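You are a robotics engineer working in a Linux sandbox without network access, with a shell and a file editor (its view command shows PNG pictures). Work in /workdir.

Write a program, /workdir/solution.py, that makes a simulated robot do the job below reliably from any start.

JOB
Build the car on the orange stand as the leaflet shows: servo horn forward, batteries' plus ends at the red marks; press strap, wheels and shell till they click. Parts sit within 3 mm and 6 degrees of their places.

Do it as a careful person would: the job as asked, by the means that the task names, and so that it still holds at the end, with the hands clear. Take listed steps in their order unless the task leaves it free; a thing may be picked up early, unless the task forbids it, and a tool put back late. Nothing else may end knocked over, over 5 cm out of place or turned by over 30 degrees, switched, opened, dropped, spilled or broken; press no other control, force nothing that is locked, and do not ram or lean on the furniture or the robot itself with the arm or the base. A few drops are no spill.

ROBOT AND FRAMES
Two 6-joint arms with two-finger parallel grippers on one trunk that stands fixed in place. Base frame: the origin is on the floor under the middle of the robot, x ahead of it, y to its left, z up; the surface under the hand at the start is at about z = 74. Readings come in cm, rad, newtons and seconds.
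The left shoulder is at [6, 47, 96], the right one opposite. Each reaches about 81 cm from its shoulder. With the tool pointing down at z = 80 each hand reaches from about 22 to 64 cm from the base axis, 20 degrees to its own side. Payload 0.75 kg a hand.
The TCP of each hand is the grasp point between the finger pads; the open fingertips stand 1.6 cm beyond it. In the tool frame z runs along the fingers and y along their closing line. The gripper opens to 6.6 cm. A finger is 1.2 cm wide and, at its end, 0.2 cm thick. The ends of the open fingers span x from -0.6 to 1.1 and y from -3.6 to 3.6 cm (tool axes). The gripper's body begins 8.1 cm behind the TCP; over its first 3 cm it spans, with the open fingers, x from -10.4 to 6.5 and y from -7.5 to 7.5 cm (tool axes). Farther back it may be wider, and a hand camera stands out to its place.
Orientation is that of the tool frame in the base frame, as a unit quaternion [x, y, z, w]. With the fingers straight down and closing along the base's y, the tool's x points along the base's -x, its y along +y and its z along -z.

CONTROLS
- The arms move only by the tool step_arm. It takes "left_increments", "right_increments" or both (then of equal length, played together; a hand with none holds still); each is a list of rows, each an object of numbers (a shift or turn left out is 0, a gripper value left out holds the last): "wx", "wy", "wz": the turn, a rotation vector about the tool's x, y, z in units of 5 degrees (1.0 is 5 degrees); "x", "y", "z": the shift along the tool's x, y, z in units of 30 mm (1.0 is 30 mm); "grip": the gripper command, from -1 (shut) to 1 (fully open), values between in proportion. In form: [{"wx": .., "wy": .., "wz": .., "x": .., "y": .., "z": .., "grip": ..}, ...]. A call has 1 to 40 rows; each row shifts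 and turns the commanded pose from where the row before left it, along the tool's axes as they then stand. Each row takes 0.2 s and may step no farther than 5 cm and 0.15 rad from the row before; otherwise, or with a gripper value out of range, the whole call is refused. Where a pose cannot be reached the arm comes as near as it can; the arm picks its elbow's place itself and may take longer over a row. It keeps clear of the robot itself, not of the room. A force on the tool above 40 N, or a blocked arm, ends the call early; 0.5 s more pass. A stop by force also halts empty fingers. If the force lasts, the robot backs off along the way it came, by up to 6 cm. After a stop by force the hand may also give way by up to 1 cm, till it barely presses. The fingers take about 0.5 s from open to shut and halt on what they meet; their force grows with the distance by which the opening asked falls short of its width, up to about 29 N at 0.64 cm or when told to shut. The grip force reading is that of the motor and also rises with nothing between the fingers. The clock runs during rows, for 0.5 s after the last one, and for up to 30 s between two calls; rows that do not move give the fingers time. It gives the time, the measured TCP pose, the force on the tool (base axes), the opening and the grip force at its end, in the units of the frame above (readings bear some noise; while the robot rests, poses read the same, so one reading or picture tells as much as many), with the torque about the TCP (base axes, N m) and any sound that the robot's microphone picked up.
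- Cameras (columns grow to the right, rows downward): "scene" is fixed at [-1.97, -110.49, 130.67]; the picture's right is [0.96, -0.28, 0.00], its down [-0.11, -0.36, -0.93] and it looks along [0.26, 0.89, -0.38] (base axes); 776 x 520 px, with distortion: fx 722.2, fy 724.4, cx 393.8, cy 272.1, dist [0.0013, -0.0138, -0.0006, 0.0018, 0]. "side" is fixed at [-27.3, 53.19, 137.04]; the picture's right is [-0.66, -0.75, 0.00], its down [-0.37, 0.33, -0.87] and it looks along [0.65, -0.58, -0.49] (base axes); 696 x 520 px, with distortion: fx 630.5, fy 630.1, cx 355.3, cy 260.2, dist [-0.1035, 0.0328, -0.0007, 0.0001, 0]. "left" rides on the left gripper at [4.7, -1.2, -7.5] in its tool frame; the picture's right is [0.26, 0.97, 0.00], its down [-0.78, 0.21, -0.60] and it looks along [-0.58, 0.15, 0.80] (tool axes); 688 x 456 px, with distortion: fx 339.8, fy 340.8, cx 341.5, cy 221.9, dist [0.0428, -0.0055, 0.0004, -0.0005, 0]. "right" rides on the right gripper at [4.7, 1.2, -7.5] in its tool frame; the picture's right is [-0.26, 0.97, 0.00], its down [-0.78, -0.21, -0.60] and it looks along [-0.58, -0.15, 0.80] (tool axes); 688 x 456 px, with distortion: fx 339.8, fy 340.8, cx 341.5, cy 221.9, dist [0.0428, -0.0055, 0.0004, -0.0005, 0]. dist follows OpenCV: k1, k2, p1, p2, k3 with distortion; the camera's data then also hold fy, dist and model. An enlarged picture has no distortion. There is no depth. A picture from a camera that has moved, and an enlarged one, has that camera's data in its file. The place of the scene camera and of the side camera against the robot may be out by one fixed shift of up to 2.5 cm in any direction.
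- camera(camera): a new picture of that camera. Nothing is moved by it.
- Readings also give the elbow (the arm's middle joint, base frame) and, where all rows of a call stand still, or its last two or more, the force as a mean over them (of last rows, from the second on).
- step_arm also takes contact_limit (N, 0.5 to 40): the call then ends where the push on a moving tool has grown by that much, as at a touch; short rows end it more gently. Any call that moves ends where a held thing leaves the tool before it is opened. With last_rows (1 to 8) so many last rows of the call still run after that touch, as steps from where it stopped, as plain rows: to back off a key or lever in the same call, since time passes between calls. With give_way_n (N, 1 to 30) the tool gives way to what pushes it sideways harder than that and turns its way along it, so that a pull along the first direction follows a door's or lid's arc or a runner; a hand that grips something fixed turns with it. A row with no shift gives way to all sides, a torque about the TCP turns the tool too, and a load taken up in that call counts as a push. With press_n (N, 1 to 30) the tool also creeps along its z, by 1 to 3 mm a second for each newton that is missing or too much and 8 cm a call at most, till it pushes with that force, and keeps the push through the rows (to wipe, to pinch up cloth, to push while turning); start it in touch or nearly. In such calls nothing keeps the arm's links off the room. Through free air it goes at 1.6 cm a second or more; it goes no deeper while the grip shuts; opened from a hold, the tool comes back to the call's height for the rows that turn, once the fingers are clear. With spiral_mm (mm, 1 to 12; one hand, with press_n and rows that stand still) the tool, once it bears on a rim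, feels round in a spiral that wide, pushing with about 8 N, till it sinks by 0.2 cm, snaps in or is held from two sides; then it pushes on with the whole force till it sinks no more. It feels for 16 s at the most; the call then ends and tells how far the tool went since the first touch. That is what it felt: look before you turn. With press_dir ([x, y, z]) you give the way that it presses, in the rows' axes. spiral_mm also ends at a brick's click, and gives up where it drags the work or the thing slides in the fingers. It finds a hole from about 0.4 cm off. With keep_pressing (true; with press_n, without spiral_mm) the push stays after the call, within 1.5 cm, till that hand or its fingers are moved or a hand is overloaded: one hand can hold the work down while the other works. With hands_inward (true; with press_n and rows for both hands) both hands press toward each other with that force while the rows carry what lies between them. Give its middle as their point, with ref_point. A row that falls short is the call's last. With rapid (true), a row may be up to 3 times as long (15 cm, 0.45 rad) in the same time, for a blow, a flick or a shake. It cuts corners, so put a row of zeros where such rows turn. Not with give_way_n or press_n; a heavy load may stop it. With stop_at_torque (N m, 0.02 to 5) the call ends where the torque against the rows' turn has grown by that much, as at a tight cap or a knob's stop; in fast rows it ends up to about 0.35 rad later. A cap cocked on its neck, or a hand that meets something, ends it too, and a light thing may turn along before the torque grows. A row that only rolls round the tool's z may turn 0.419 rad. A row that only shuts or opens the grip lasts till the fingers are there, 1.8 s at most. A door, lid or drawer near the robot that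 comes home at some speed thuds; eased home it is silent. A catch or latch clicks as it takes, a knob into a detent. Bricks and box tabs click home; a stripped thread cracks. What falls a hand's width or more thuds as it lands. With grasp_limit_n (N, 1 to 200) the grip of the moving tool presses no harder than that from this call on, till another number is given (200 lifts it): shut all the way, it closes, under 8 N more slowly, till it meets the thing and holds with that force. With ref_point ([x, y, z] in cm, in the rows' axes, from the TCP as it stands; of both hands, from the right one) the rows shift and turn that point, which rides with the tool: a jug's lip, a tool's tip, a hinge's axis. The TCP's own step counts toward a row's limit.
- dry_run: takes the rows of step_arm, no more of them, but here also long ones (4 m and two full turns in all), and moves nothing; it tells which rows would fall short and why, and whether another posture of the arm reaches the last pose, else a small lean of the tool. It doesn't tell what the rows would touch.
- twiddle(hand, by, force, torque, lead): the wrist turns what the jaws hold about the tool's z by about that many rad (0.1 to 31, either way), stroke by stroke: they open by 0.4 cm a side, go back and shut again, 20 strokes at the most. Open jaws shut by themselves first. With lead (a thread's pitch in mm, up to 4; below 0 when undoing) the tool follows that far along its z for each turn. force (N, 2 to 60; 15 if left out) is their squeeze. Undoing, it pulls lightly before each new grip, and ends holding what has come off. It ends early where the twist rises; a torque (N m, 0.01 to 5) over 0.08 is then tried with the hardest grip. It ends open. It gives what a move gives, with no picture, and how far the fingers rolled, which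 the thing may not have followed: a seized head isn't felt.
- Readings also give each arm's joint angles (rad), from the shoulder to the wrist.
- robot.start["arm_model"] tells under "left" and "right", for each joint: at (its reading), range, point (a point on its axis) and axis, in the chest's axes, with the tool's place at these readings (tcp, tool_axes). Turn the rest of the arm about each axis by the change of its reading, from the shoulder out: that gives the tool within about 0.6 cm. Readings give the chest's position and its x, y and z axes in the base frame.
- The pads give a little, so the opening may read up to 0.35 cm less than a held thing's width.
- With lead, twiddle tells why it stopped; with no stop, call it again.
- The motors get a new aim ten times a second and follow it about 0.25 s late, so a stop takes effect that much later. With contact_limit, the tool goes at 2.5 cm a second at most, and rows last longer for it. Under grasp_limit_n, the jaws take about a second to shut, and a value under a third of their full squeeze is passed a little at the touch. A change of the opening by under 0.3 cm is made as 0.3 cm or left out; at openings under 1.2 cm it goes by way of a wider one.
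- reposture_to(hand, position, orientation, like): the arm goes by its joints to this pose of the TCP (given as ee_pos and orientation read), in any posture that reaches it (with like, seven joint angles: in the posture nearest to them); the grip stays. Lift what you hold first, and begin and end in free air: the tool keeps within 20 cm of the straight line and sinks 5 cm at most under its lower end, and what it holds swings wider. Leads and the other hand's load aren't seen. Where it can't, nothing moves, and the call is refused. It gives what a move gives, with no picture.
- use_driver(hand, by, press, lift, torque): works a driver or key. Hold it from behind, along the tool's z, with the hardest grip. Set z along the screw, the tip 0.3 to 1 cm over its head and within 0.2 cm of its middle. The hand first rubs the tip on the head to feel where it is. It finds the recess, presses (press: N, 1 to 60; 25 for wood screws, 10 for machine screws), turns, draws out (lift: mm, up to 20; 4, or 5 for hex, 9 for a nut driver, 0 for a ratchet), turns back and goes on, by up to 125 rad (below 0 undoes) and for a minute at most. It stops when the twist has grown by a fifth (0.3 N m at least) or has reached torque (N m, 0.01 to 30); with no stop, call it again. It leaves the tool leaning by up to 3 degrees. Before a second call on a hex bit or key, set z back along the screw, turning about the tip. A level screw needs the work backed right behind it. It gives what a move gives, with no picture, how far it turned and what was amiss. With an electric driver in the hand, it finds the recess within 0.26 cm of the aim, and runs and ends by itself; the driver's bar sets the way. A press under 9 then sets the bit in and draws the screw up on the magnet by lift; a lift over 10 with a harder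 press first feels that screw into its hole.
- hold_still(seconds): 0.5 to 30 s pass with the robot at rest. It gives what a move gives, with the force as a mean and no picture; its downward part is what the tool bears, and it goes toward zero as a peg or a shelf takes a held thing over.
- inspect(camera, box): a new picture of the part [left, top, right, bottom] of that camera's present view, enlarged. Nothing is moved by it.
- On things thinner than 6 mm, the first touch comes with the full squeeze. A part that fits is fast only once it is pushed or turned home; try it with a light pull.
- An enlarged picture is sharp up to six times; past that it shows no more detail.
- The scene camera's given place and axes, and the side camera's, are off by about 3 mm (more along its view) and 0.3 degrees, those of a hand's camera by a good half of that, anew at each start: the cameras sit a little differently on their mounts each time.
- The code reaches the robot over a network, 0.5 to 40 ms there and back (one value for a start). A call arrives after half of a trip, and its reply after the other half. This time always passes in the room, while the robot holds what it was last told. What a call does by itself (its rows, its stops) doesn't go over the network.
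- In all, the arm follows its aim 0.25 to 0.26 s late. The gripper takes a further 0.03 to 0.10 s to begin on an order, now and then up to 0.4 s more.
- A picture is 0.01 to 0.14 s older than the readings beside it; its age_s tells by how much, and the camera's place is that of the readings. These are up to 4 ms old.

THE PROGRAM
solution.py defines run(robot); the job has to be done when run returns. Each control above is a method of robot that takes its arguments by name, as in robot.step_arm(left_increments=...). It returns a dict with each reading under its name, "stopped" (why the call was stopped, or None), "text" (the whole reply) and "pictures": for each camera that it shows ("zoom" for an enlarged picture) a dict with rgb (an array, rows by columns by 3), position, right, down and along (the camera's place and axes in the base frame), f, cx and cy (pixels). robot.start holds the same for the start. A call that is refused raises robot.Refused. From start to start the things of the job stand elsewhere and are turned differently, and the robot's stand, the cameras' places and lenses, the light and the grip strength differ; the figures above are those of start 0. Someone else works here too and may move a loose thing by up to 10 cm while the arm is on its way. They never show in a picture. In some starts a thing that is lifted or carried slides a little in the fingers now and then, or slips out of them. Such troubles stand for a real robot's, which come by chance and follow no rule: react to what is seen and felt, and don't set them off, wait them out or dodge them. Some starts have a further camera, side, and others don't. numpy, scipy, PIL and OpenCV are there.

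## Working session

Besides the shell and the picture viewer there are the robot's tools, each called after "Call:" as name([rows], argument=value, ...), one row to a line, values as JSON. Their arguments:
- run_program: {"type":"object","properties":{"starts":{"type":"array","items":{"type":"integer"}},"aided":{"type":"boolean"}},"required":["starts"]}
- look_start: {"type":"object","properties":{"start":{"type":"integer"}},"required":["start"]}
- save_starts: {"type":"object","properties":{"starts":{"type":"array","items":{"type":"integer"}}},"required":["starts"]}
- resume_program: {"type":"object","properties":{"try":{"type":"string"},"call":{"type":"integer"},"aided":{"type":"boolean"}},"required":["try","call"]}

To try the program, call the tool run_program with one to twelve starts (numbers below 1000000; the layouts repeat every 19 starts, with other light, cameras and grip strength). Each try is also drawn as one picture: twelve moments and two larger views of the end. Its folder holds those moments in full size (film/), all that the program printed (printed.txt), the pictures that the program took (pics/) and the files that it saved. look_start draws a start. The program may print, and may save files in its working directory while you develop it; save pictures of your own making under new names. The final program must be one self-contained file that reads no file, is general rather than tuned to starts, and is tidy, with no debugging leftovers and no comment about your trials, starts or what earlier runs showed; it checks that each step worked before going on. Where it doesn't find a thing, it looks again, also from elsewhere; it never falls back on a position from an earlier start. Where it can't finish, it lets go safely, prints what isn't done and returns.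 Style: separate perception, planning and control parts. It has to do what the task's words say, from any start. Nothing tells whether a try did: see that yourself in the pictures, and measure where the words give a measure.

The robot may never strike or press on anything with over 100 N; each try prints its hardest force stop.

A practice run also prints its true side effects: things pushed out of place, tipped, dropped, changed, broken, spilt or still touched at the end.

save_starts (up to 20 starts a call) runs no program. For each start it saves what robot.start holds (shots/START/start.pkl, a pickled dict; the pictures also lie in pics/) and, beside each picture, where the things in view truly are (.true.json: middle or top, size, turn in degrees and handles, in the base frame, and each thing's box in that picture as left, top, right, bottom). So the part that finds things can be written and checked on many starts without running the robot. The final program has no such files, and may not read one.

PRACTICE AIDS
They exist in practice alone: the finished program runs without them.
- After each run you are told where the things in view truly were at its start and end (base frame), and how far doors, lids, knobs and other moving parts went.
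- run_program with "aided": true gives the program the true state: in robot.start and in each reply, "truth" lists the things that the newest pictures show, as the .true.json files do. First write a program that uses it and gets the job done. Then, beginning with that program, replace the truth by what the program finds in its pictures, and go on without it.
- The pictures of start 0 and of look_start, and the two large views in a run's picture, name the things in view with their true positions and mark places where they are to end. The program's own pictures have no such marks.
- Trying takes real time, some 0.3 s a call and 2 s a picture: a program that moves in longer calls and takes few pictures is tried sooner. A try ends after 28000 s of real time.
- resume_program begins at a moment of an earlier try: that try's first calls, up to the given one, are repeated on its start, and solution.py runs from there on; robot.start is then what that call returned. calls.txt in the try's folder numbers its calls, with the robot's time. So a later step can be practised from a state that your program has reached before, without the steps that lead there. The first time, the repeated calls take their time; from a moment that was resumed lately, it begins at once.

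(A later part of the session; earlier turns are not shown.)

```bash
cd /workdir; cat src/00_head.py src/10_const.py src/15_shapes.py src/16_models.py src/17_kinds.py
```

```text
"""Builds the model car on its stand with two soft-jointed arms.

Lengths are in cm and angles in rad. A pose is a 4 x 4 matrix. The world frame is that of the
cutting mat's grid, which lies close to the robot's base frame.
"""
import contextlib
import itertools
import math
import time

import cv2
import numpy as np
from scipy.spatial import ConvexHull
from scipy.spatial.distance import cdist
from scipy.spatial.transform import Rotation

# ======================================================================================
# Geometry
# ======================================================================================

X, Y, Z = np.eye(3)
DEG = math.pi / 180


def turn(vector):
    """Rotation matrix of a rotation vector."""
    return cv2.Rodrigues(np.asarray(vector, float))[0]


def turn_vector(matrix):
    return Rotation.from_matrix(matrix).as_rotvec()


def pose(position=(0, 0, 0), rotation=None):
    result = np.eye(4)
    result[:3, 3] = position
    if rotation is not None:
        result[:3, :3] = rotation
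    return result


def flat_pose(x, y, z, yaw=0.0):
    return pose((x, y, z), turn(yaw * Z))


def inverse(frame):
    return pose(-frame[:3, :3].T @ frame[:3, 3], frame[:3, :3].T)


def carry(frame, points):
    return np.asarray(points, float) @ frame[:3, :3].T + frame[:3, 3]


def shifted(frame, shift):
    return pose(shift) @ frame


def nudged(frame, step):
    """The frame after a shift (step[:3]) and a turn about its own origin (step[3:])."""
    return pose(frame[:3, 3] + step[:3], turn(step[3:]) @ frame[:3, :3])


def difference(frame, origin):
    """The step that nudges `origin` into `frame`."""
    return np.r_[frame[:3, 3] - origin[:3, 3], turn_vector(frame[:3, :3] @ origin[:3, :3].T)]


def yaw_of(frame):
    return math.atan2(frame[1, 0], frame[0, 0])


def wrap(value, period=2 * math.pi):
    return (value + period / 2) % period - period / 2


def unit(vectors):
    vectors = np.asarray(vectors, float)
    return vectors / np.maximum(np.linalg.norm(vectors, axis=-1, keepdims=True), 1e-12)


def tukey(residuals, reach):
    return np.clip(1 - (residuals / reach) ** 2, 0, 1) ** 2


TABLE_Z = 74.0
GRID = 2.0
MAT_COLOUR = np.array([150, 180, 195], np.float32)
REACHABLE = np.array([(18, -55), (72, 55)])
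FULL_OPENING = 6.6
class Keep(list):  #D
    def append(self, k): d = {**k[2].__dict__, "maps": {}, "hand": [f for s, f in k[2].hand]}; d["rgb"] = cv2.imencode(".jpg", d["rgb"], [1, 96])[1]; list.append(self, (k[0], k[1], d, *k[3:]))  #D
    def extend(self, ks): [self.append(k) for k in ks]  #D
TRACE, KEEP, LOG, LAST = [], Keep(), [], {}  #D
def TRUTH(part): return [(t["centre"][1], t["centre"][2], t["tilt"]) for t in LAST.get("truth") or [] if part.kind.name in t["name"].split()[-1] and t["centre"][2] > 78]  #D
def note(*a): LOG.append(" ".join("%.2f" % v if isinstance(v, float) else str(v) for v in a))  #D


# ======================================================================================
# Shapes: every thing is a set of painted convex solids
# ======================================================================================

class Solid:
    """Its edges are matched to pictures if it is `outlined`; those of a `rough` one only from the side or from below."""

    def __init__(self, corners, paint="grey", outlined=True, rough=False):
        corners = np.asarray(corners, float)
        hull = ConvexHull(corners)
        self.paint, self.outlined, self.rough = paint, outlined, rough
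        self.corners = corners[hull.vertices]
        self.planes = np.unique(np.round(hull.equations, 6) + 0.0, axis=0)
        self.edges = []
        for face, neighbours in enumerate(hull.neighbors):
            for skipped, other in enumerate(neighbours):
                first, second = hull.equations[face, :3], hull.equations[other, :3]
                if face < other and first @ second < 0.99999:
                    self.edges.append([*corners[np.delete(hull.simplices[face], skipped)], first, second])

    def depth(self, points):
        """Negative inside, and outside no more than the distance to the solid."""
        return (points @ self.planes[:, :3].T + self.planes[:, 3]).max(-1)


def box(xs, ys, zs, paint="grey", outlined=True):
    return Solid(list(itertools.product(xs, ys, zs)), paint, outlined)


def rod(axis, centre, radii, stations, paint="grey", flats=np.inf, sides=32):
    """A body of revolution along axis 0, 1 or 2, optionally flattened above and below."""
    angles = (np.arange(sides) + 0.5) * 2 * np.pi / sides
    rings = []
    for radius, station in zip(np.broadcast_to(radii, len(stations)), stations):
        ring = radius * np.c_[np.cos(angles), np.sin(angles)]
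        ring[:, 1] = np.clip(ring[:, 1], -flats, flats)
        rings.append(np.insert(ring + centre, axis, station, axis=1))
    return Solid(np.vstack(rings), paint)


class Shape:
    """`slack` is how deep a ray may graze it; with a `span` over 1 it also masks what shows against it."""

    def __init__(self, solids, slack=0.004, span=1):
        self.solids, self.slack, self.span = solids, slack, span
        self.corners = np.vstack([s.corners for s in solids])
        self.low, self.high = self.corners.min(0), self.corners.max(0)
        self.first_corner = np.cumsum([0] + [len(s.corners) for s in solids])
        self.middle, self.middles = (self.low + self.high) / 2, np.array([s.corners.mean(0) for s in solids])
        self.radius = np.linalg.norm(self.corners - self.middle, axis=1).max()
        self.paints = sorted({s.paint for s in solids})
        self.bounds = self if len(solids) == 1 else Shape([box(*zip(self.low, self.high))])
        self.edges = np.array([edge for s in solids if s.outlined for edge in s.edges]).reshape(-1, 4, 3)
        self.edge_paints = np.array([s.paint for s in solids if s.outlined for _ in s.edges])
        self.rough_edges = np.array([s.rough for s in solids if s.outlined for _ in s.edges])
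        self.planes = np.vstack([s.planes for s in solids]).astype(np.float32)
        self.first_plane = np.cumsum([0] + [len(s.planes) for s in solids[:-1]])

    def narrowed(self, share):
        return Shape([Solid(s.corners * (1, share, 1), s.paint, s.outlined, s.rough) for s in self.solids])

    def painted(self, paint):
        return Shape([s for s in self.solids if s.paint == paint])

    def depth(self, points):
        heights = np.asarray(points, np.float32) @ self.planes[:, :3].T + self.planes[:, 3]
        return np.maximum.reduceat(heights, self.first_plane, axis=-1).min(-1)

    def entries(self, eye, targets, shrink=0.0):
        """For each ray from the eye and each solid, where it enters (1 is at the target; inf for a miss)."""
        rates = (targets - eye).astype(np.float32) @ self.planes[:, :3].T
        heights = (self.planes[:, :3] @ eye + self.planes[:, 3] + shrink).astype(np.float32)
        rates[np.abs(rates) < 1e-9] = 1e-9
        crossings = -heights / rates
        enter = np.maximum.reduceat(np.where(rates < 0, crossings, 0), self.first_plane, axis=1)
        leave = np.minimum.reduceat(np.where(rates > 0, crossings, np.inf), self.first_plane, axis=1)
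        return np.where(enter < leave, enter, np.inf)

    def hides(self, eye, targets, shrink=0.004):
        return (self.entries(eye, targets, shrink) < 1).any(1)


def room(points, margins, obstacles):
    """By how much the points keep their margins from the table and the obstacles, which are shapes with their poses."""
    margins = np.broadcast_to(margins, points.shape[:-1]).ravel()
    points = points.reshape(-1, 3)
    least = (points[:, 2] - TABLE_Z - margins).min()
    gaps = cdist(np.reshape([carry(frame, shape.middle) for shape, frame in obstacles], (-1, 3)), points)
    for (shape, frame), gap, nearest in zip(obstacles, gaps, gaps.min(1)):
        if nearest < shape.radius + 2.5:
            local = (points - frame[:3, 3]) @ frame[:3, :3]
            near = np.nonzero(gap < shape.radius + 2.5)[0]
            near = near[(np.abs(local[near] - shape.middle) < shape.high - shape.middle + 2.5).all(1)]
            if len(near):
                least = min(least, (shape.depth(local[near]) - margins[near]).min())
    return least


def both_sides(make):
    return [solid for side in (-1, 1) for solid in make(side)]


def sided(side, *values):
    return [side * value for value in values]


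# The chassis' origin is the middle of its plate's top; the car's front points to -x.
CHASSIS_HEIGHT = 5.25
BAY_PITCH = 1.374
AXLES_X, AXLE_Z = (-4.604, 4.823), 0.789
RED_TABS = [(-1.5, -3.51, -3.245), (0.5, -3.51, -3.245), (-0.5, 1.32, 1.57), (1.5, 1.32, 1.57)]

STAND = Shape([
    box((-7.15, 7.25), (-3.58, 3.58), (-CHASSIS_HEIGHT, -4.72), "orange"),
    box((-6.36, 5.79), (-1.3, 1.3), (-4.72, -0.3), "orange", outlined=False),
    box((-5.96, 5.96), (-2.38, 2.38), (-0.3, 0)),
    box((-3.168, 1.56), (-2.89, 2.89), (-0.3, 0)),
    box((-6.95, -5.96), (-2.1, 2.1), (-0.3, 0.3), "black", outlined=False),
    box((5.7, 6.65), (-1.6, 0.7), (0, 2.16), outlined=False),
    box((4.6, 5.3), (0.5, 0.8), (0, 1.4), outlined=False),
    box((-3.497, -3.255), (-2.435, 2.435), (0, 0.744)),
    box((1.33, 1.56), (-2.907, 2.907), (0, 0.744)),
    box((-5.939, -5.721), (-1.088, 1.088), (0, 0.487)),
    box((-3.609, -3.497), (-1.088, 1.088), (0, 0.487)),
    box((1.56, 1.775), (-1, 1), (0, 0.297)),
    box((4.312, 4.589), (-1, 1), (0, 0.297)),
    *[box((-3.168, 1.31), k * BAY_PITCH + np.array([-0.13, 0.13]), (0, 0.476)) for k in range(-2, 3)],
    *[box((low, high), k * BAY_PITCH + np.array([-0.39, 0.39]), (0.734, 0.785), "red") for k, low, high in RED_TABS],
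    *both_sides(lambda s: [
        box((-5.721, -3.609), sided(s, 0.83, 1.088), (0, 0.487)),
        box((1.775, 4.312), sided(s, 1.0, 1.305), (0, 0.412)),
        *[box((x - 0.088, x + 0.088), sided(s, 1.076, 1.297), (0.412, 0.587), "red") for x in (2.347, 3.865)],
        *[box((x - 0.386, x + 0.386), sided(s, 1.959, 2.473), (0, 1.15)) for x in AXLES_X],
        *[rod(1, (x, AXLE_Z), 0.143, sided(s, 2.473, 3.14), sides=12) for x in AXLES_X],
        box((-0.49, 0.69), sided(s, 2.89, 3.53), (-0.3, 0.225)),
        box((-0.39, 0.59), sided(s, 3.07, 3.23), (0.225, 0.55))])])

MOTOR = Shape([
    rod(0, (0, 0), (1, 1, 0.85), (-0.73, 1.07, 1.22), "grey", flats=0.77),
    rod(0, (0, 0), 1, (-1.22, -0.73), "red", flats=0.77),
    rod(0, (0, 0), 0.465, (-1.38, -1.22), "red", sides=16),
    rod(0, (0, 0), 0.28, (1.22, 1.33), sides=12),
    rod(0, (0, 0), 0.41, (1.54, 2.03), "brass", sides=16)])

SERVO = Shape([
    box((-0.99, 0.99), (-0.79, 0.79), (-0.85, 0.85), "blue"),
    rod(2, (-0.435, 0), 0.3, (0.85, 0.93), "white", sides=16),
    box((-0.635, -0.235), (-0.75, 0.75), (0.93, 1.01), "white"),
    rod(2, (-0.435, 0), 0.11, (1.01, 1.07), "black", sides=12)])

STRAP = Shape([
    box((-0.595, 0.595), (-1.215, 1.215), (0.505, 0.635), "red"),
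    *both_sides(lambda s: [box((-0.595, 0.595), sided(s, 1.06, 1.215), (-0.635, 0.505), "red")])])

BATTERY = Shape([
    rod(0, (0, 0), 0.535, (-2.2, -2.185)),
    rod(0, (0, 0), 0.522, (-2.185, 1.32), "yellow"),
    rod(0, (0, 0), 0.522, (1.32, 2.04), "white"),
    rod(0, (0, 0), 0.19, (2.04, 2.2), sides=12)])

# A wheel's spokes face its +y.
WHEEL = Shape([
    rod(1, (0, 0), (0.86, 1.17, 1.225, 1.245, 1.225, 1.17, 0.86), (-0.49, -0.425, -0.36, 0, 0.36, 0.425, 0.49), "tyre"),
    rod(1, (0, 0), 0.83, (-0.495, 0.495), "tyre")])

CABIN = [(-2.347, 2.535), (0.1, 3.75), (3.15, 3.75), (5.2, 2.535)]
BODY = [(-7.4, 2.4, 1.3), (-6.6, 3.4, 1.9), (-4.5, 3.7, 2.4), (5.0, 3.7, 2.45), (7.0, 3.5, 2.4), (7.4, 2.9, 2.2)]
SHELL = Shape([
    Solid([(x, s * y, z) for s in (-1, 1) for x, half, top in BODY for y, z in ((half, 0), (half, top - 0.5), (half - 0.8, top))],
          "blue", rough=True),
    *[box((x - 1.6, x + 1.6), (-3.72, 3.72), (-0.03, 1.0), "blue", outlined=False) for x in AXLES_X],
    Solid([(x, s * 2.33, z) for s in (-1, 1) for x, z in CABIN], "black"),
    box((-0.205, 3.354), (-2.215, 2.215), (3.75, 3.844), "blue"),
    rod(2, (1.527, 0), 1.127, (3.844, 3.854), "white"),
    box((6.515, 7.485), (-3.175, 3.175), (3.095, 3.2), "black"),
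    *both_sides(lambda s: [box((-4.45, -3.15), sided(s, 0.48, 0.82), (2.5, 2.51), "white"),
                           box((-1.7, -1.1), sided(s, 2.3, 3.1), (2.5, 2.9), "blue", outlined=False)])])

WHEEL_RACK = Shape([box((-1.77, 1.77), (-4.13, 4.13), (0, 0.41), "rack"),
                    *both_sides(lambda s: [box((-1.25, 1.25), sided(s, 1.45, 3.15), (0.41, 0.7), "rack", outlined=False)])])
BATTERY_RACK = Shape([box((-3, 3), (-8, 8), (0, 0.4), "rack")])

# The leaflet's origin is the middle of its foot.
LEAFLET = Shape([Solid([(x, y, z) for y in (-21, 21) for x, z in ((0, 0), (11.6, 28.7), (14.5, 0))], "paper")])
LEAFLET_ZONE = Shape([Solid([(x, y, z) for y in (-32, 32) for x, z in ((7, 0), (18.6, 28.7), (25, 0))])])

# The wall behind the desk, and the end of the desk that is taken up by other things, from the stand's foot.
WALL = Shape([box((25.3, 45), (-90, 90), (0, 60))])
CLUTTER = Shape([box((2, 25.3), (-90, -43), (0, 18))])

# The arms stand on a plinth, given in the base frame.
PLINTH = Shape([box((-30, 18.4), (-80, 80), (60, 83.9))])


def finger_solids(opening):
    """The tool's frame lies midway between the fingertips, with z pointing out of the hand."""
    half = opening / 2 - 0.01
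    return both_sides(lambda s: [
        Solid([(x, s * (half + y), 0) for x in (-0.495, 0.495) for y in (0, 0.15)]
              + [(x, s * (half + y), -4) for x in (-1.93, 1.27) for y in (0.39, 1.95)], "black"),
        box((-2.9, 2.7), sided(s, half + 0.39, half + 2.5), (-9.7, -4), outlined=False)])


def finger_mask(width):
    """What the fingers hide from their camera while they hold a thing of this width."""
    return Shape(finger_solids(width + 0.1)[::2] + finger_solids(width + 0.7)[1::2], -0.02)


FINGERTIPS = pose((0.38, 0, 1.5))


# ======================================================================================
# The kinds of part, how they may be held, and where they go
# ======================================================================================

def cycle(axis, count):
    return [pose(rotation=turn(2 * math.pi * k / count * axis)) for k in range(count)]


class Grip:
    """The tool's pose in the part's frame, the width between the fingers, and how poor a hold it is."""

    def __init__(self, frame, width, cost):
        self.frame, self.width, self.cost = frame, width, cost


def grips(centre, closing, width, depths, lean_limit=180, slides=(0,), cost=0.0, down=-Z):
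    """Holds with this closing line, leant about it in steps from the way `down`; earlier depths and slides are the better ones."""
    result = []
    for lean in np.arange(-lean_limit, min(lean_limit, 175) + 1, 7.5):
        along = turn(lean * DEG * closing) @ down
        for (d, depth), (s, slide), across in itertools.product(enumerate(depths), enumerate(slides), (closing, -closing)):
            frame = pose(centre + depth * along + slide * np.cross(closing, down), np.c_[np.cross(across, along), across, along])
            result.append(Grip(frame, width, cost + 0.6 * d + 0.2 * s))
    return result


class Kind:
    """A kind of part.

    mark: the paint that gives it away, and the least and most area that this covers
    twins: the turns that leave it the same
    rests: the ways it can lie, upright first, each with the height of its origin
    lead: how far from its seat it is still clear of the chassis
    mouth: how near its seat it gets only if it has found the way in
    poise: its pose from the seat when it is let go, if it is laid in with its -x end first
    berth: how far the fingers keep from everything else at its seat
    play: the most misfit at which it counts as seated
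    gives: the shares of its width that it may shrink to in a grip
    topple: the most that it may be tilted when it is put down
    """

    def __init__(self, name, shape, mark, holds, twins, rests, lead, mouth=0.0, poise=None, berth=0.06, play=0.36,
                 clicks=False, gives=(), topple=20 * DEG):
        self.name, self.shape, self.grips, self.twins = name, shape, holds, np.array(twins)
        self.paint, self.areas = mark[0], mark[1:]
        self.gripped = [shape] + [shape.narrowed(share) for share in gives]
        self.backdrop = Shape(shape.solids, -0.08, span=4)
        self.rests = [pose(height * Z, turn(tilt * DEG * axis)) for axis, tilt, height in rests]
        self.lead, self.mouth, self.poise = lead, mouth, poise
        self.berth, self.play, self.clicks, self.topple = berth, play, clicks, topple

    def twin_near(self, frame, other):
        twins = frame @ self.twins
        return twins[(twins[:, :3, :3] * other[:3, :3]).sum((1, 2)).argmax()]

    def misfit(self, frame, other):
        """How far at most a point of the part moves from one pose to the other. A round part's roll does not count."""
        step = difference(self.twin_near(frame, other), other)
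        if len(self.twins) > 2:
            axis = unit(other[:3, :3] @ turn_vector(self.twins[1, :3, :3]))
            step[3:] -= (step[3:] @ axis) * axis
        return np.linalg.norm(step[:3]) + self.shape.radius * np.linalg.norm(step[3:])

    def tilt(self, frame):
        """How far the part is from upright."""
        return math.acos(np.clip((frame @ self.twins)[:, 2, 2].max(), -1, 1))

    def attitudes(self):
        """Turns of the part that leave no gap of more than some 15 degrees among all that it can have."""
        ups = []
        for up in unit(sorted(itertools.product(range(-3, 4), repeat=3), key=lambda v: (np.abs(v).sum(), -v[2]))[1:]):
            if all((self.twins[:, :3, :3] @ up @ other).max() < math.cos(17 * DEG) for other in ups):
                ups.append(up)
        return [turn(yaw * DEG * Z) @ Rotation.align_vectors([Z], [up])[0].as_matrix() for up in ups for yaw in range(0, 360, 20)]

    def lowest(self, frame):
        return carry(frame, self.shape.corners)[:, 2].min()

    def askew(self, frame):
        """Poses on one of its lower edges, from which the part is sure to fall into this pose."""
        corners, middle, tipped = carry(frame, self.shape.corners), carry(frame, self.shape.middle), []
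        base = corners[corners[:, 2] < self.lowest(frame) + 0.04]
        for axis in (side * axis for axis in frame[:3, :3].T if abs(axis[2]) < 0.1 for side in (-1, 1)):
            way = np.cross(axis, Z)
            edge = base[(base @ way).argmax()]
            angle = min(self.topple, 0.82 * math.atan2((edge - middle) @ way, (middle - edge)[2]))
            if angle > 5 * DEG:
                other = pose(edge, turn(angle * axis)) @ shifted(frame, -edge)
                tipped.append(shifted(other, (self.lowest(frame) - self.lowest(other)) * Z))
        return tipped


MOTORS = Kind("motor", MOTOR, ("red", 0.2, 7),
              grips(0.06 * X, Y, 2.0, (0.15, 0.0), 45) + grips(0.33 * X, X, 3.41, (0.25,), 90, cost=3)
              + grips(0.06 * X, Z, 1.54, (0.15,), 30, cost=3, down=-Y), cycle(X, 2),
              [(X, 0, 0.77), (X, 90, 1.0), (X, 45, 1.0), (X, -45, 1.0)], lead=0.6, poise=pose((0.2, 0, 0.19), turn(-7.5 * DEG * Y)), play=0.24)
STRAPS = Kind("strap", STRAP, ("red", 0.3, 9),
              grips(0 * X, Y, 2.43, (0.3, 0.1)) + grips(0.45 * Z, X, 1.19, (0.0,), cost=2), cycle(Z, 2),
              [(X, 0, 0.635), (Y, 90, 0.595), (X, 90, 1.215), (X, 180, 0.635)], lead=1.0, mouth=0.4, play=0.5, clicks=True)
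SERVOS = Kind("servo", SERVO, ("blue", 0.4, 12),
              grips(0 * X, Y, 1.58, (0.1, -0.15)) + grips(0 * X, X, 1.98, (-0.15, -0.35), cost=0.5), cycle(Z, 1),
              [(X, 0, 0.85), (X, 90, 0.79), (X, -90, 0.79), (Y, 90, 0.99), (Y, -90, 0.99), (X, 180, 1.0)], lead=0.65, mouth=0.2)
BATTERIES = Kind("battery", BATTERY, ("yellow", 0.8, 9),
                 grips(0 * X, Y, 1.04, (0.12, 0.0), 30, slides=(-0.65, 0, 0.65))
                 + grips(0 * X, Y, 1.04, (0.05,), 52.5, slides=(0, -1.4, 1.4), cost=5) + grips(0 * X, X, 4.4, (0.1,), 0, cost=6), cycle(X, 48),
                 [(X, 0, 0.52)], lead=1.0, poise=pose((0.2, 0, 0.52), turn(-10 * DEG * Y)), berth=0.25)
WHEELS = Kind("wheel", WHEEL, ("rack", 1, 14),
              grips(0 * X, X, 2.48, (0.35, 0.22, 0.1), 60, slides=(0.1, 0.25, 0.38))
              + grips(0 * X, X, 2.48, (0.08,), 90, cost=2.5) + grips(0 * X, Y, 0.98, (0.0,), 0, cost=4), cycle(Y, 48),
              [(X, 0, 1.24), (X, 90, 0.49), (X, -90, 0.49)], lead=0.8, mouth=0.3, berth=0.24, play=0.5, clicks=True, topple=10 * DEG)
SHELLS = Kind("shell", SHELL, ("blue", 12, 200),
              grips(np.array([1.0, 0, 3.2]), Y, 4.63, (0.35, 0.2), 45)
              + both_sides(lambda s: grips(np.array([0.1, s * 3.6, 1.15]), Y, 0.25, (0.0,), 52.5, cost=8, down=Z)
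                           + grips(np.array([1.5, s * 2.7, 1.2]), Z, 2.4, (0.0,), 30, cost=8, down=-s * Y)), cycle(Z, 1),
              [(X, 0, 0.0), (Y, -168, 3.58), (X, 90, 3.7), (X, -90, 3.7)], lead=1.1, mouth=0.6, play=0.7, clicks=True, gives=[0.92],
              topple=62 * DEG)
KINDS = SHELLS, STRAPS, SERVOS, MOTORS, BATTERIES, WHEELS


class Step:
    """A part's seat on the chassis, and the side that it comes in from."""

    def __init__(self, title, kind, position, yaw=0, entry=Z):
        self.title, self.kind, self.entry = title, kind, entry
        self.seat = flat_pose(*position, yaw * DEG)
        self.release = self.seat if kind.poise is None else self.seat @ kind.poise


STEPS = [
    Step("motor", MOTORS, (3.03, 0, 0.78)),
    Step("motor strap", STRAPS, (3.11, 0, 1.16)),
    Step("steering servo", SERVOS, (-4.665, 0, 0.85)),
    *[Step(f"battery in bay {int(k + 2.5)}", BATTERIES, (-0.96, k * BAY_PITCH, 0.52), yaw)
      for k, yaw in ((-1.5, 180), (0.5, 180), (-0.5, 0), (1.5, 0))],
    *[Step(f"{end} {name} wheel", WHEELS, (x - 0.02, side * 3.0, AXLE_Z + 0.035), 90 - 90 * side, side * Y)
      for name, side in (("left", -1), ("right", 1)) for end, x in zip(("front", "rear"), AXLES_X)],
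    Step("body shell", SHELLS, (0, 0, 0))]
```

```bash
cd /workdir; cat src/60_job.py
```

```text
class Hands:
    """Both arms. One works while the other is parked."""

    def __init__(self, robot, scene):
        self.arms = self.right, self.left = Arm(robot, "right"), Arm(robot, "left")
        self.scene = scene
        self.active = None

    @property
    def other(self):
        return self.left if self.active is self.right else self.right

    def use(self, arm):
        if self.active is not arm:
            if self.active is not None:
                self.park()
                arm.read(self.active.reply)
            self.active = arm
            arm.sync()

    def park(self):
        self.travel(self.active, pointing_down((30, self.active.sign * 46, TABLE_Z + 23)))

    def get_free(self):
        """Lifts the working hand a little if it is low or close to something."""
        arm = self.active
        if arm.tool[2, 3] < TABLE_Z + CHASSIS_HEIGHT + 4 or hand_room(arm.tool, arm.opening, self.scene.obstacles(*self.scene.parts)) < 0:
            arm.slide(raised_pose(arm, arm.tool, 2.5))

    def travel(self, arm, goal, load=None, opening=None):
        """Goes to a tool pose round everything known; `load` is the part in the hand."""
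        self.use(arm)
        points = hand_points(max(arm.opening, opening or 0))
        if load is not None:
            points = np.vstack([points, carry(load.held, load.kind.shape.corners[::3])])
        path = route(arm, arm.tool, goal, points, self.scene.obstacles(load), load is not None)
        if path is None:
            raise Setback("there is no clear way for the hand")
        arm.follow(path, opening=opening)

    def look_at(self, arm, spot, unlike=None):
        """A view of the spot from some way off; None if the arm cannot get one."""
        tool = vantage(arm, np.asarray(spot, float), self.scene.obstacles(), unlike)
        if tool is None:
            return None
        self.travel(arm, tool, opening=FULL_OPENING)
        view = arm.look()[0]
        self.scene.note_base(self.right.calibration.base, self.left.calibration.base)
        return view


# ======================================================================================
# Control: looking about
# ======================================================================================

class Unseen(Setback):
    """A part does not show in the hand as it should."""


class Lost(Setback):
    """A part is not where it was thought to be."""

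    def __init__(self, part):
        super().__init__(f"the {part.kind.name} is not where it was")
        self.part = part


class Scout:
    """Takes the hand cameras to where they can fill in the scene."""
    LOOKS = 12

    def __init__(self, hands):
        self.hands, self.scene = hands, hands.scene
        self.chance = np.random.default_rng(0)

    def survey(self):
        hands, scene = self.hands, self.scene
        for arm in hands.arms:
            arm.sync()
        for arm in hands.arms:
            arm.look()
            arm.follow(between(arm.joints, arm.calibration.joints(pointing_down((33, arm.sign * 34, TABLE_Z + 24)))))
            self.measure_fingers(arm)
        hands.active = hands.left
        views = self.find_stand(hands.right) + self.find_stand(hands.left)
        foot = pose((*scene.stand[:2, 3], TABLE_Z))
        scene.fixtures = [(WALL, foot), (CLUTTER, foot), (LEAFLET, find_leaflet(views, scene.stand))]
        note("leaflet", (inverse(scene.stand) @ scene.fixtures[-1][1])[:2, 3], yaw_of(scene.fixtures[-1][1]) / DEG)  #D
        for view in views[::-1]:
            scene.note_mat(view)
            scene.note_racks(view)
        self.search(*KINDS)
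        front = hands.look_at(hands.active, carry(scene.stand, (-14, 4, -CHASSIS_HEIGHT)))
        if front is not None:
            scene.note_mat(front)

    @staticmethod
    def measure_fingers(arm):
        tips = [carry(arm.tool, list(itertools.product((-1.4, 1.1), sided(side, 3, 4.2), (-1.8, 0.4)))) for side in (-1, 1)]
        zooms = arm.look(*tips)[1:]
        for view in zooms:
            view.frame, view.hand = arm.calibration.mount, []
        mount, score = find_fingers(zooms, arm.opening)
        note("fingers", arm.side, difference(mount, arm.calibration.mount)[:3], score)  #D
        if score > 0.5:
            arm.calibration.mount = mount

    def find_stand(self, arm):
        """Finds the stand or, if the other arm has, makes this arm's count of the grid's squares agree with it."""
        views, scene = [], self.scene
        spot = None if scene.stand is None else scene.stand[:3, 3]
        for y in (-16, -29, -4, 8, 21):
            if spot is None:
                self.hands.travel(arm, pointing_down((34, y, TABLE_Z + 24), lean=8 * DEG))
                views += arm.look()
                spot = next(iter(blobs(views[-1], "orange", TABLE_Z + 0.5, (6, 200), [])), None)
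        for ahead, aside in ((-2, 5), (-2, 12), (-5, 0), (1, 8), (-5, 16)) if spot is not None else ():
            scene.fixtures = [(LEAFLET_ZONE, pose((*spot[:2], TABLE_Z)))]
            wide = self.hands.look_at(arm, (spot[0] + ahead, spot[1] + arm.sign * aside, TABLE_Z + 3))
            spots = [] if wide is None else blobs(wide, "orange", TABLE_Z + 0.5, (3, 200), [])
            if not spots:
                continue
            views.append(wide)
            spot = np.mean([other for other in spots if np.linalg.norm(other - spots[0]) < 12], axis=0)
            rough = recognise([wide], STAND, np.r_[spot[:2], TABLE_Z], [pose(CHASSIS_HEIGHT * Z)], [], finalists=4).frame
            prior = stiffness((1, 1, 0.03), np.array([0.1, 0.1, 3]) * DEG)
            seen = Sighting([arm.zoom(wide, carry(rough, STAND.corners))], STAND, rough, prior, [], 0.2)
            note("stand", arm.side, seen)  #D
            if seen.beats(0.55, 0.5, 0.5):
                scene.stand = seen.frame if scene.stand is None else scene.stand
                shift = GRID * np.round((scene.stand - seen.frame)[:3, 3] / GRID)
                arm.calibration.origin += shift
                for view in views:
                    view.reframe(pose(shift))
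                return views
        raise Setback("the stand is not to be seen")

    @staticmethod
    def enlarge(arm, wide, kind, middle, extra=0.0):
        reach = 1.5 * kind.shape.radius * np.array([1, 1, 0.5]) + extra
        return arm.zoom(wide, middle + reach * np.vstack([np.eye(3), -np.eye(3)]))

    def notice(self, arm, wide, kinds):
        """Adds to the scene the parts of these kinds that a view shows lying flat."""
        scene = self.scene
        scene.note_mat(wide)
        scene.note_racks(wide)
        for kind in kinds:
            ready = kind not in (BATTERIES, WHEELS) or scene.has_racks(kind)
            for spot in scene.spots(wide, kind)[:6] if ready and scene.missing(kind) else ():
                if scene.missing(kind) and not hidden(wide, spot[None], scene.shapes(), 0.3)[0]:
                    scene.parts += filter(None, [scene.identify(self.enlarge(arm, wide, kind, scene.floor(spot) + Z), kind, spot)])

    def notice_askew(self, arm, wide, kind):
        """Looks from a second side at what else in a view may be a part of this kind."""
        scene = self.scene
        spots = scene.spots_on_chassis(wide, kind)[:2] + scene.spots(wide, kind)[:2]
        for spot, first in [(spot, self.enlarge(arm, wide, kind, spot, 1.0)) for spot in spots]:
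            for arm in (self.hands.active, self.hands.other) if scene.missing(kind) else ():
                second = self.hands.look_at(arm, spot, first)
                if second is not None:
                    scene.parts += filter(None, [scene.identify_askew([first, self.enlarge(arm, second, kind, spot, 1.0)], kind, spot)])
                    break

    def search(self, *kinds):
        """Looks where most is still unseen until all parts of these kinds are found, first where one was lost."""
        hands, scene, hint = self.hands, self.scene, self.scene.last_seen.get(kinds[0])
        centre, spread = (carry(scene.stand, (-4, 6, 0)), 24) if hint is None else (hint, 10)
        odds = scene.vacant() / (1 + (np.linalg.norm((scene.cells - centre)[..., :2], axis=-1) / spread) ** 2) ** 2
        odds *= 0.2 + 0.8 * cv2.dilate(scene.bare.astype(np.uint8), np.ones((21, 21), np.uint8))
        for look in range(self.LOOKS):
            if not any(scene.missing(kind) for kind in kinds):
                return
            scores = cv2.blur(odds, (41, 21)) * np.where(scene.cells[..., 1] * hands.active.sign > -6, 1, 0.6)
            cell = np.unravel_index((scores * self.chance.uniform(0.9, 1, scores.shape)).argmax(), scores.shape)
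            spot = hint if hint is not None and not look else scene.cells[cell]
            arm = hands.active if spot[1] * hands.active.sign > -6 else hands.other
            wide = hands.look_at(arm, spot)
            note(" search", [kind.name for kind in kinds if scene.missing(kind)], spot[:2], arm.side, wide is not None)  #D
            odds *= 1 - 0.7 * np.exp(-(np.linalg.norm(scene.cells - spot, axis=-1) / 8) ** 2)
            if wide is not None:
                KEEP.append(("search", "motor", wide, pose(spot)))  #D
                self.notice(arm, wide, kinds)
                odds[scene.in_sight(wide)] *= 0.05
                if hint is not None and scene.missing(kinds[0]):
                    self.notice_askew(arm, wide, kinds[0])

    def sight_again(self, arm, part):
        wide = arm.look()[0]
        self.scene.note_mat(wide)
        return self.scene.identify(self.enlarge(arm, wide, part.kind, part.middle), part.kind, part.middle, part)

    def check_source(self, move):
        """Looks at the part from just above it, and if need be from one side too, and sets the move right by it."""
        arm, part, above = move.arm, move.part, move.arm.tool
        found = self.sight_again(arm, part)
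        aside = None if found else side_glance(arm, self.scene.obstacles())
        if aside is not None:
            self.hands.travel(arm, aside)
            found = self.sight_again(arm, part)
            self.hands.travel(arm, above)
        if found is None and not part.confirmed:
            raise Lost(part)
        if found is not None:
            part.frame, part.propped, part.views = found.frame, found.propped, found.views
        source = part.kind.twin_near(part.frame, move.source)
        change, move.source = difference(source, move.source), source
        if np.linalg.norm(change[:3]) > 1.0 or np.linalg.norm(change[3:]) > 12 * DEG:
            part.barred, self.scene.last_seen[part.kind] = [], part.middle
            raise Setback(f"the {part.kind.name} has moved")

    def check_hold(self, move):
        """Measures how the part lies in the hand, and returns the views."""
        arm, part = move.arm, move.part
        if not arm.holds(move.grip):
            raise Setback(f"the {part.kind.name} has left the hand")
        wide = arm.look()[0]
        tool = wide.frame @ inverse(arm.calibration.mount)
        fellows = [other.frame for other in self.scene.parts if other.kind is part.kind and other is not part]
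        wide.hand = [(finger_mask(move.grip.width), tool)] + [(part.kind.backdrop, frame) for frame in fellows]
        zoom = arm.zoom(wide, carry(tool @ part.held, 1.5 * part.kind.shape.corners))
        seen = find_held(zoom, part, tool)
        KEEP.append(("hold", part.kind.name, zoom, seen.frame, tool @ part.held))  #D
        change = difference(inverse(tool) @ seen.frame, part.held); note("  hold", change[:3], change[3:] / DEG, seen.edges, seen.colours, seen.visible)  #D
        if seen.edges < 0.45:
            raise Unseen(f"the {part.kind.name} is not to be seen in the hand")
        part.frame = spokes_up_front([zoom], seen.frame, [], seen.frame) if part.kind is WHEELS else seen.frame
        part.held = inverse(tool) @ part.frame
        if part.frame is not seen.frame:
            raise Setback("the wheel is the wrong way round in the hand")
        return [wide, zoom]

    def sight_seats(self, arm, parts):
        """Sights parts near their seats from here and from one side. Each view is set right by the stand in it."""
        scene, looks = self.scene, []
        for tool in (None, side_glance(arm, scene.obstacles())):
            if tool is not None:
                self.hands.travel(arm, tool)
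            views = arm.look(*[carry(part.frame, 1.5 * part.kind.shape.corners) for part in parts])
            looks.append((scene.note_stand(views[:2]), views[1:]))
        for stand, zooms in looks:
            for zoom in zooms:
                zoom.reframe(scene.stand @ inverse(stand))
        sightings = {part: scene.find_near([zooms[k] for _, zooms in looks], part) for k, part in enumerate(parts)}
        for k, part in enumerate(parts): KEEP.extend(("seat", part.kind.name, zooms[k], sightings[part].frame) for _, zooms in looks)  #D
        return sightings


# ======================================================================================
# Control: the job
# ======================================================================================

class Builder:
    ATTEMPTS = 14
    PUSHES = 8, 11, 14, 17, 20, 24
    FEELERS = 0.08 * np.array([[(0, 0), (0, 0), (1, 0), (-1, 0)], [(0, 0), (0, 1), (0, -1), (0, 0)],
                               [(0, 0), (1, 1), (-1, -1), (1, -1)], [(0, 0), (-1, 1), (2, 0), (-2, 0)]])

    def __init__(self, robot):
        self.scene = Scene()
        self.hands = Hands(robot, self.scene)
        self.scout = Scout(self.hands)
        self.move = None

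    def build(self):
        """Works at the first step that is not done, until none is left."""
        self.scout.survey()
        attempts, setback = dict.fromkeys(STEPS, 0), None
        while self.scene.undone():
            step = self.scene.undone()[0]
            attempts[step] += 1
            if attempts[step] > self.ATTEMPTS:
                raise Setback(f"{step.title}: {setback or 'it does not sit right'}")
            try:
                if setback is not None:
                    self.recover(setback)
                setback = None
                if self.move is None and not self.scene.loose(step.kind):
                    self.scout.search(step.kind)
                if step in self.scene.undone():
                    self.advance(step)
            except Setback as trouble:
                note("!!", type(trouble).__name__, trouble, "call", len(TRACE))  #D
                setback = trouble

    def advance(self, step):
        """Makes one move towards a step, or goes on with the one that is under way."""
        if self.move is None:
            move = plan_move(self.scene, step, self.hands.arms, self.hands.active)
            if move is None:
                for part in self.scene.loose(step.kind):
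                    part.barred = []
                    if not (part.propped and part.kind is WHEELS):
                        self.scene.forget(part)
                raise Setback(f"no {step.kind.name} can be reached")
            note("##", step.title, move.arm.side, move.step is not None, "from", move.source[:3, 3], "to", move.target[:3, 3], "cost", move.cost, "call", len(TRACE))  #D
            self.pick(move)
        if self.move.step is None:
            self.set_down(self.move)
        else:
            self.fit(self.move)

    def recover(self, setback):
        """Gets the hand free after a setback. A part that is gone is sought; one that gives trouble twice is laid down."""
        arm, move = self.hands.active, self.move
        arm.sync()
        lost = setback.part if isinstance(setback, Lost) else None
        if move is not None and arm.holds(move.grip):
            move.mishaps += 1
            if move.mishaps > 1:
                self.give_up(move)
        elif move is not None:
            lost, self.move = move.part, None
            lost.frame, lost.held = arm.tool @ lost.held, None
        self.hands.get_free()
        if lost in self.scene.parts:
            self.scene.forget(lost)
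            self.scout.search(lost.kind)
            if isinstance(setback, Lost):
                self.scene.note_sought(lost)

    def give_up(self, move):
        """Turns a move into one that lays the part down again."""
        target = plan_put_down(self.scene, move)
        move.target = move.landing = move.source if target is None else target
        move.step = move.second = None

    # ---- taking a part and putting it down

    def pick(self, move):
        arm, part, grip = move.arm, move.part, move.grip
        part.barred.append(move.source @ grip.frame)
        self.hands.travel(arm, hover_pose(arm, part.barred[-1], self.scene.obstacles()), opening=FULL_OPENING)
        self.scout.check_source(move)
        tool = move.source @ grip.frame
        opening = widest_opening(tool, grip, self.scene.obstacles(part))
        if hand_room(tool @ pose(-2.3 * Z), FULL_OPENING, self.scene.obstacles(part)) < 0.3:
            arm.set_opening(opening)
        arm.slide(tool @ pose(-2.3 * Z), opening)
        approach = Approach(arm, tool, -tool[:3, 2])
        part.views, part.confirmed = [], False
        approach.rehearse(1.2)
        for tries_left in (2, 1, 0):
            if not approach.settle(np.array([0.15, min(0.12, (opening - grip.width) / 3), 0.1]) + 0.02 * (2 - tries_left)):
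                if approach.gap > 0.4 or not (tries_left or approach.within(0.3)):
                    raise Setback(f"the fingers do not get round the {part.kind.name}")
                if tries_left:
                    continue
            arm.set_opening(0)
            note("  grasp", arm.opening, grip.width, "from", opening, approach.error @ tool[:3, :3])  #D
            if not arm.holds(grip):
                arm.set_opening(opening)
                raise Setback(f"the fingers missed the {part.kind.name}")
            if approach.gap > -0.14 or not tries_left:
                break
            arm.set_opening(opening)
        offset = difference(inverse(arm.tool) @ move.source, inverse(grip.frame)) * (1, 0, 1, 0, 1, 0)
        part.held, part.barred, self.move = nudged(inverse(grip.frame), offset), [], move
        arm.slide(raised_pose(arm, move.first.away(arm.tool, 2.2), 0))

    def let_go(self, move, clear):
        arm, part = move.arm, move.part
        part.frame, part.held, self.move = move.landing, None, None
        arm.set_opening(max(arm.opening + 0.33, widest_opening(arm.tool, move.grip, self.scene.obstacles(part), LET_GO, part.kind.berth)))
        arm.slide(raised_pose(arm, clear, 0))
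        arm.set_opening(FULL_OPENING)

    def set_down(self, move):
        """Lays the part on the mat. Where it has far to topple, or is not to be seen in the hand, it is then sought anew."""
        arm, part, doubtful = move.arm, move.part, move.part.kind.misfit(move.target, move.landing) > 3
        self.hands.travel(arm, raised_pose(arm, move.target @ inverse(part.held), 2.3), part)
        try:
            self.scout.check_hold(move)
        except Unseen:
            doubtful = True
        approach = Approach(arm, move.target @ inverse(part.held), Z)
        approach.rehearse(1.2)
        approach.settle(0.2)
        part.propped = part.propped and part.kind.misfit(move.target, move.source) < 0.6
        self.let_go(move, shifted(arm.tool, 3 * Z) if move.second is None else move.second.away(arm.tool, 3))
        if doubtful:
            self.scene.forget(part)
            self.scout.search(part.kind)

    # ---- fitting a part

    def fit(self, move):
        arm, part, step, kind = move.arm, move.part, move.step, move.part.kind
        entry = self.scene.stand[:3, :3] @ step.entry
        hover = shifted(move.target @ inverse(part.held), (kind.lead + 0.45) * entry)
        self.hands.travel(arm, raised_pose(arm, hover, 1.5), part)
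        for failures, feelers in enumerate(self.FEELERS):
            arm.slide(shifted(move.target @ inverse(part.held), (kind.lead + 0.45) * entry))
            stand = self.scene.note_stand(self.scout.check_hold(move))
            move.target = kind.twin_near(stand @ step.release, move.target)
            approach = Approach(arm, move.target @ inverse(part.held), entry)
            note("  room", hand_room(approach.goal, move.grip.width, self.scene.obstacles(part)), strain(arm, approach.goal))  #D
            if hand_room(approach.goal, move.grip.width, self.scene.obstacles(part)) < kind.berth - 0.14 or strain(arm, approach.goal) == np.inf:
                break
            arm.heard = ""
            self.guarded(move, approach.rehearse, kind.lead + 0.1)
            if self.peck(move, approach, feelers) if kind.poise is None else self.lay_in(move, approach, 0.14 + 0.06 * failures):
                self.let_go(move, shifted(arm.tool, 3 * Z))
                return self.confirm(arm, part, step)
            approach.stroke(kind.lead + 1.2, kind.lead + 0.5)
        move.mishaps += 1
        raise Setback(f"the {kind.name} does not go in")

    @staticmethod
    def guarded(move, action, *arguments):
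        """A stop by force only cuts the action short, as long as the part is still held."""
        try:
            action(*arguments)
        except Interrupted as stop:
            note("    stop", stop)  #D
            if not move.arm.holds(move.grip):
                raise
            move.arm.sync()

    def peck(self, move, approach, feelers):
        """Pecks round the seat until the part is in its mouth, and takes it home. False if it would not go."""
        arm, kind, entry = move.arm, move.part.kind, approach.back
        sideways = np.array([self.scene.stand[:3, 0], np.cross(entry, self.scene.stand[:3, 0])])
        for feeler in feelers:
            self.guarded(move, approach.rehearse, kind.lead + 0.1)
            self.guarded(move, approach.stroke, kind.lead + 1.2, kind.mouth / 3, feeler @ sideways)
            note("    peck", approach.error, approach.misses[-2:])  #D
            self.guarded(move, arm.push, -5 * entry)
            note("    push", approach.error, arm.reply[arm.side + "_force"], arm.heard)  #D
            for force in self.PUSHES if kind.clicks else ():
                if approach.gap < kind.mouth and not arm.clicked:
                    self.guarded(move, arm.push, -force * entry)
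                    note("    press", force, approach.error, arm.reply[arm.side + "_force"], arm.heard)  #D
            arm.hold()
            if arm.clicked or approach.gap < kind.mouth and (not kind.clicks or self.is_fast(move, approach)):
                return True
        return False

    def is_fast(self, move, approach):
        """Tries with a light pull whether a part that gave no click holds all the same."""
        deepest = approach.gap
        self.guarded(move, move.arm.stroke, shifted(move.arm.tool, 0.7 * approach.back))
        note("    pull", approach.error)  #D
        move.arm.hold()
        return approach.gap < min(deepest, 0.15) + 0.15

    @staticmethod
    def lay_in(move, approach, sag):
        """Lowers a tilted part into its bay and eases its low end against the stop there. False if it did not get there,
        or if the hand sank by more than `sag` meanwhile."""
        arm, heel = move.arm, -unit(move.target[:3, 0] * (1, 1, 0))
        for _ in range(2):
            if not approach.settle((0.1, 0.1, 0.15), 4):
                continue
            for force in (3, 5, 7):
                if force < 7 or approach.error @ heel < 0.12:
                    arm.push(force * heel)
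                    note("    heel", force, approach.error @ np.c_[heel, np.cross(Z, heel), Z])  #D
            arm.hold()
            along, across, above = approach.error @ np.c_[heel, np.cross(Z, heel), Z]
            note("    laid", along, across, above)  #D
            if 0.03 < along < 0.38 and abs(across) < 0.12 and -sag < above < 0.26:
                return True
        return False

    def confirm(self, arm, part, step):
        """Unless it has clicked, looks at the part just fitted and at its fellows. One that is not right counts as loose."""
        scene, kind = self.scene, part.kind
        part.step, part.frame, part.propped = step, scene.stand @ step.seat, True
        if arm.clicked:
            return
        fellows = [other for other in scene.parts if other.kind is kind and other.step and not kind.clicks and other is not part]
        for other, seen in self.scout.sight_seats(arm, [part] + fellows).items():
            note("  seated", other.step.title, (inverse(scene.stand) @ seen.frame)[:3, 3] - other.step.seat[:3, 3], kind.misfit(seen.frame, other.frame), seen.edges, seen.colours, seen.visible, TRUTH(other))  #D
            if seen.visible < 0.15:
                continue
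            if not seen.beats(0.5, 0.2, 0.15):
                scene.forget(other)
            elif kind.misfit(seen.frame, other.frame) > kind.play:
                other.step, other.frame = None, seen.frame

    def withdraw(self):
        """Lays down whatever is in the hand, and gets the hands clear."""
        for attempt in range(5) if self.hands.active is not None else ():
            with contextlib.suppress(Setback):
                if attempt:
                    self.hands.active.sync()
                    self.hands.get_free()
                if self.move is not None and self.move.arm.holds(self.move.grip):
                    self.give_up(self.move)
                    self.set_down(self.move)
                self.hands.park()
                return


def run(robot):
    builder = Builder(robot)
    try:
        builder.build()
    except (Setback, robot.Refused) as trouble:
        print("Stopped:", trouble)
    finally:
        builder.withdraw()
    undone = [step.title for step in builder.scene.undone()]
    print("Not done: " + ", ".join(undone) if undone else "The car is built.")
    return builder  #D
```

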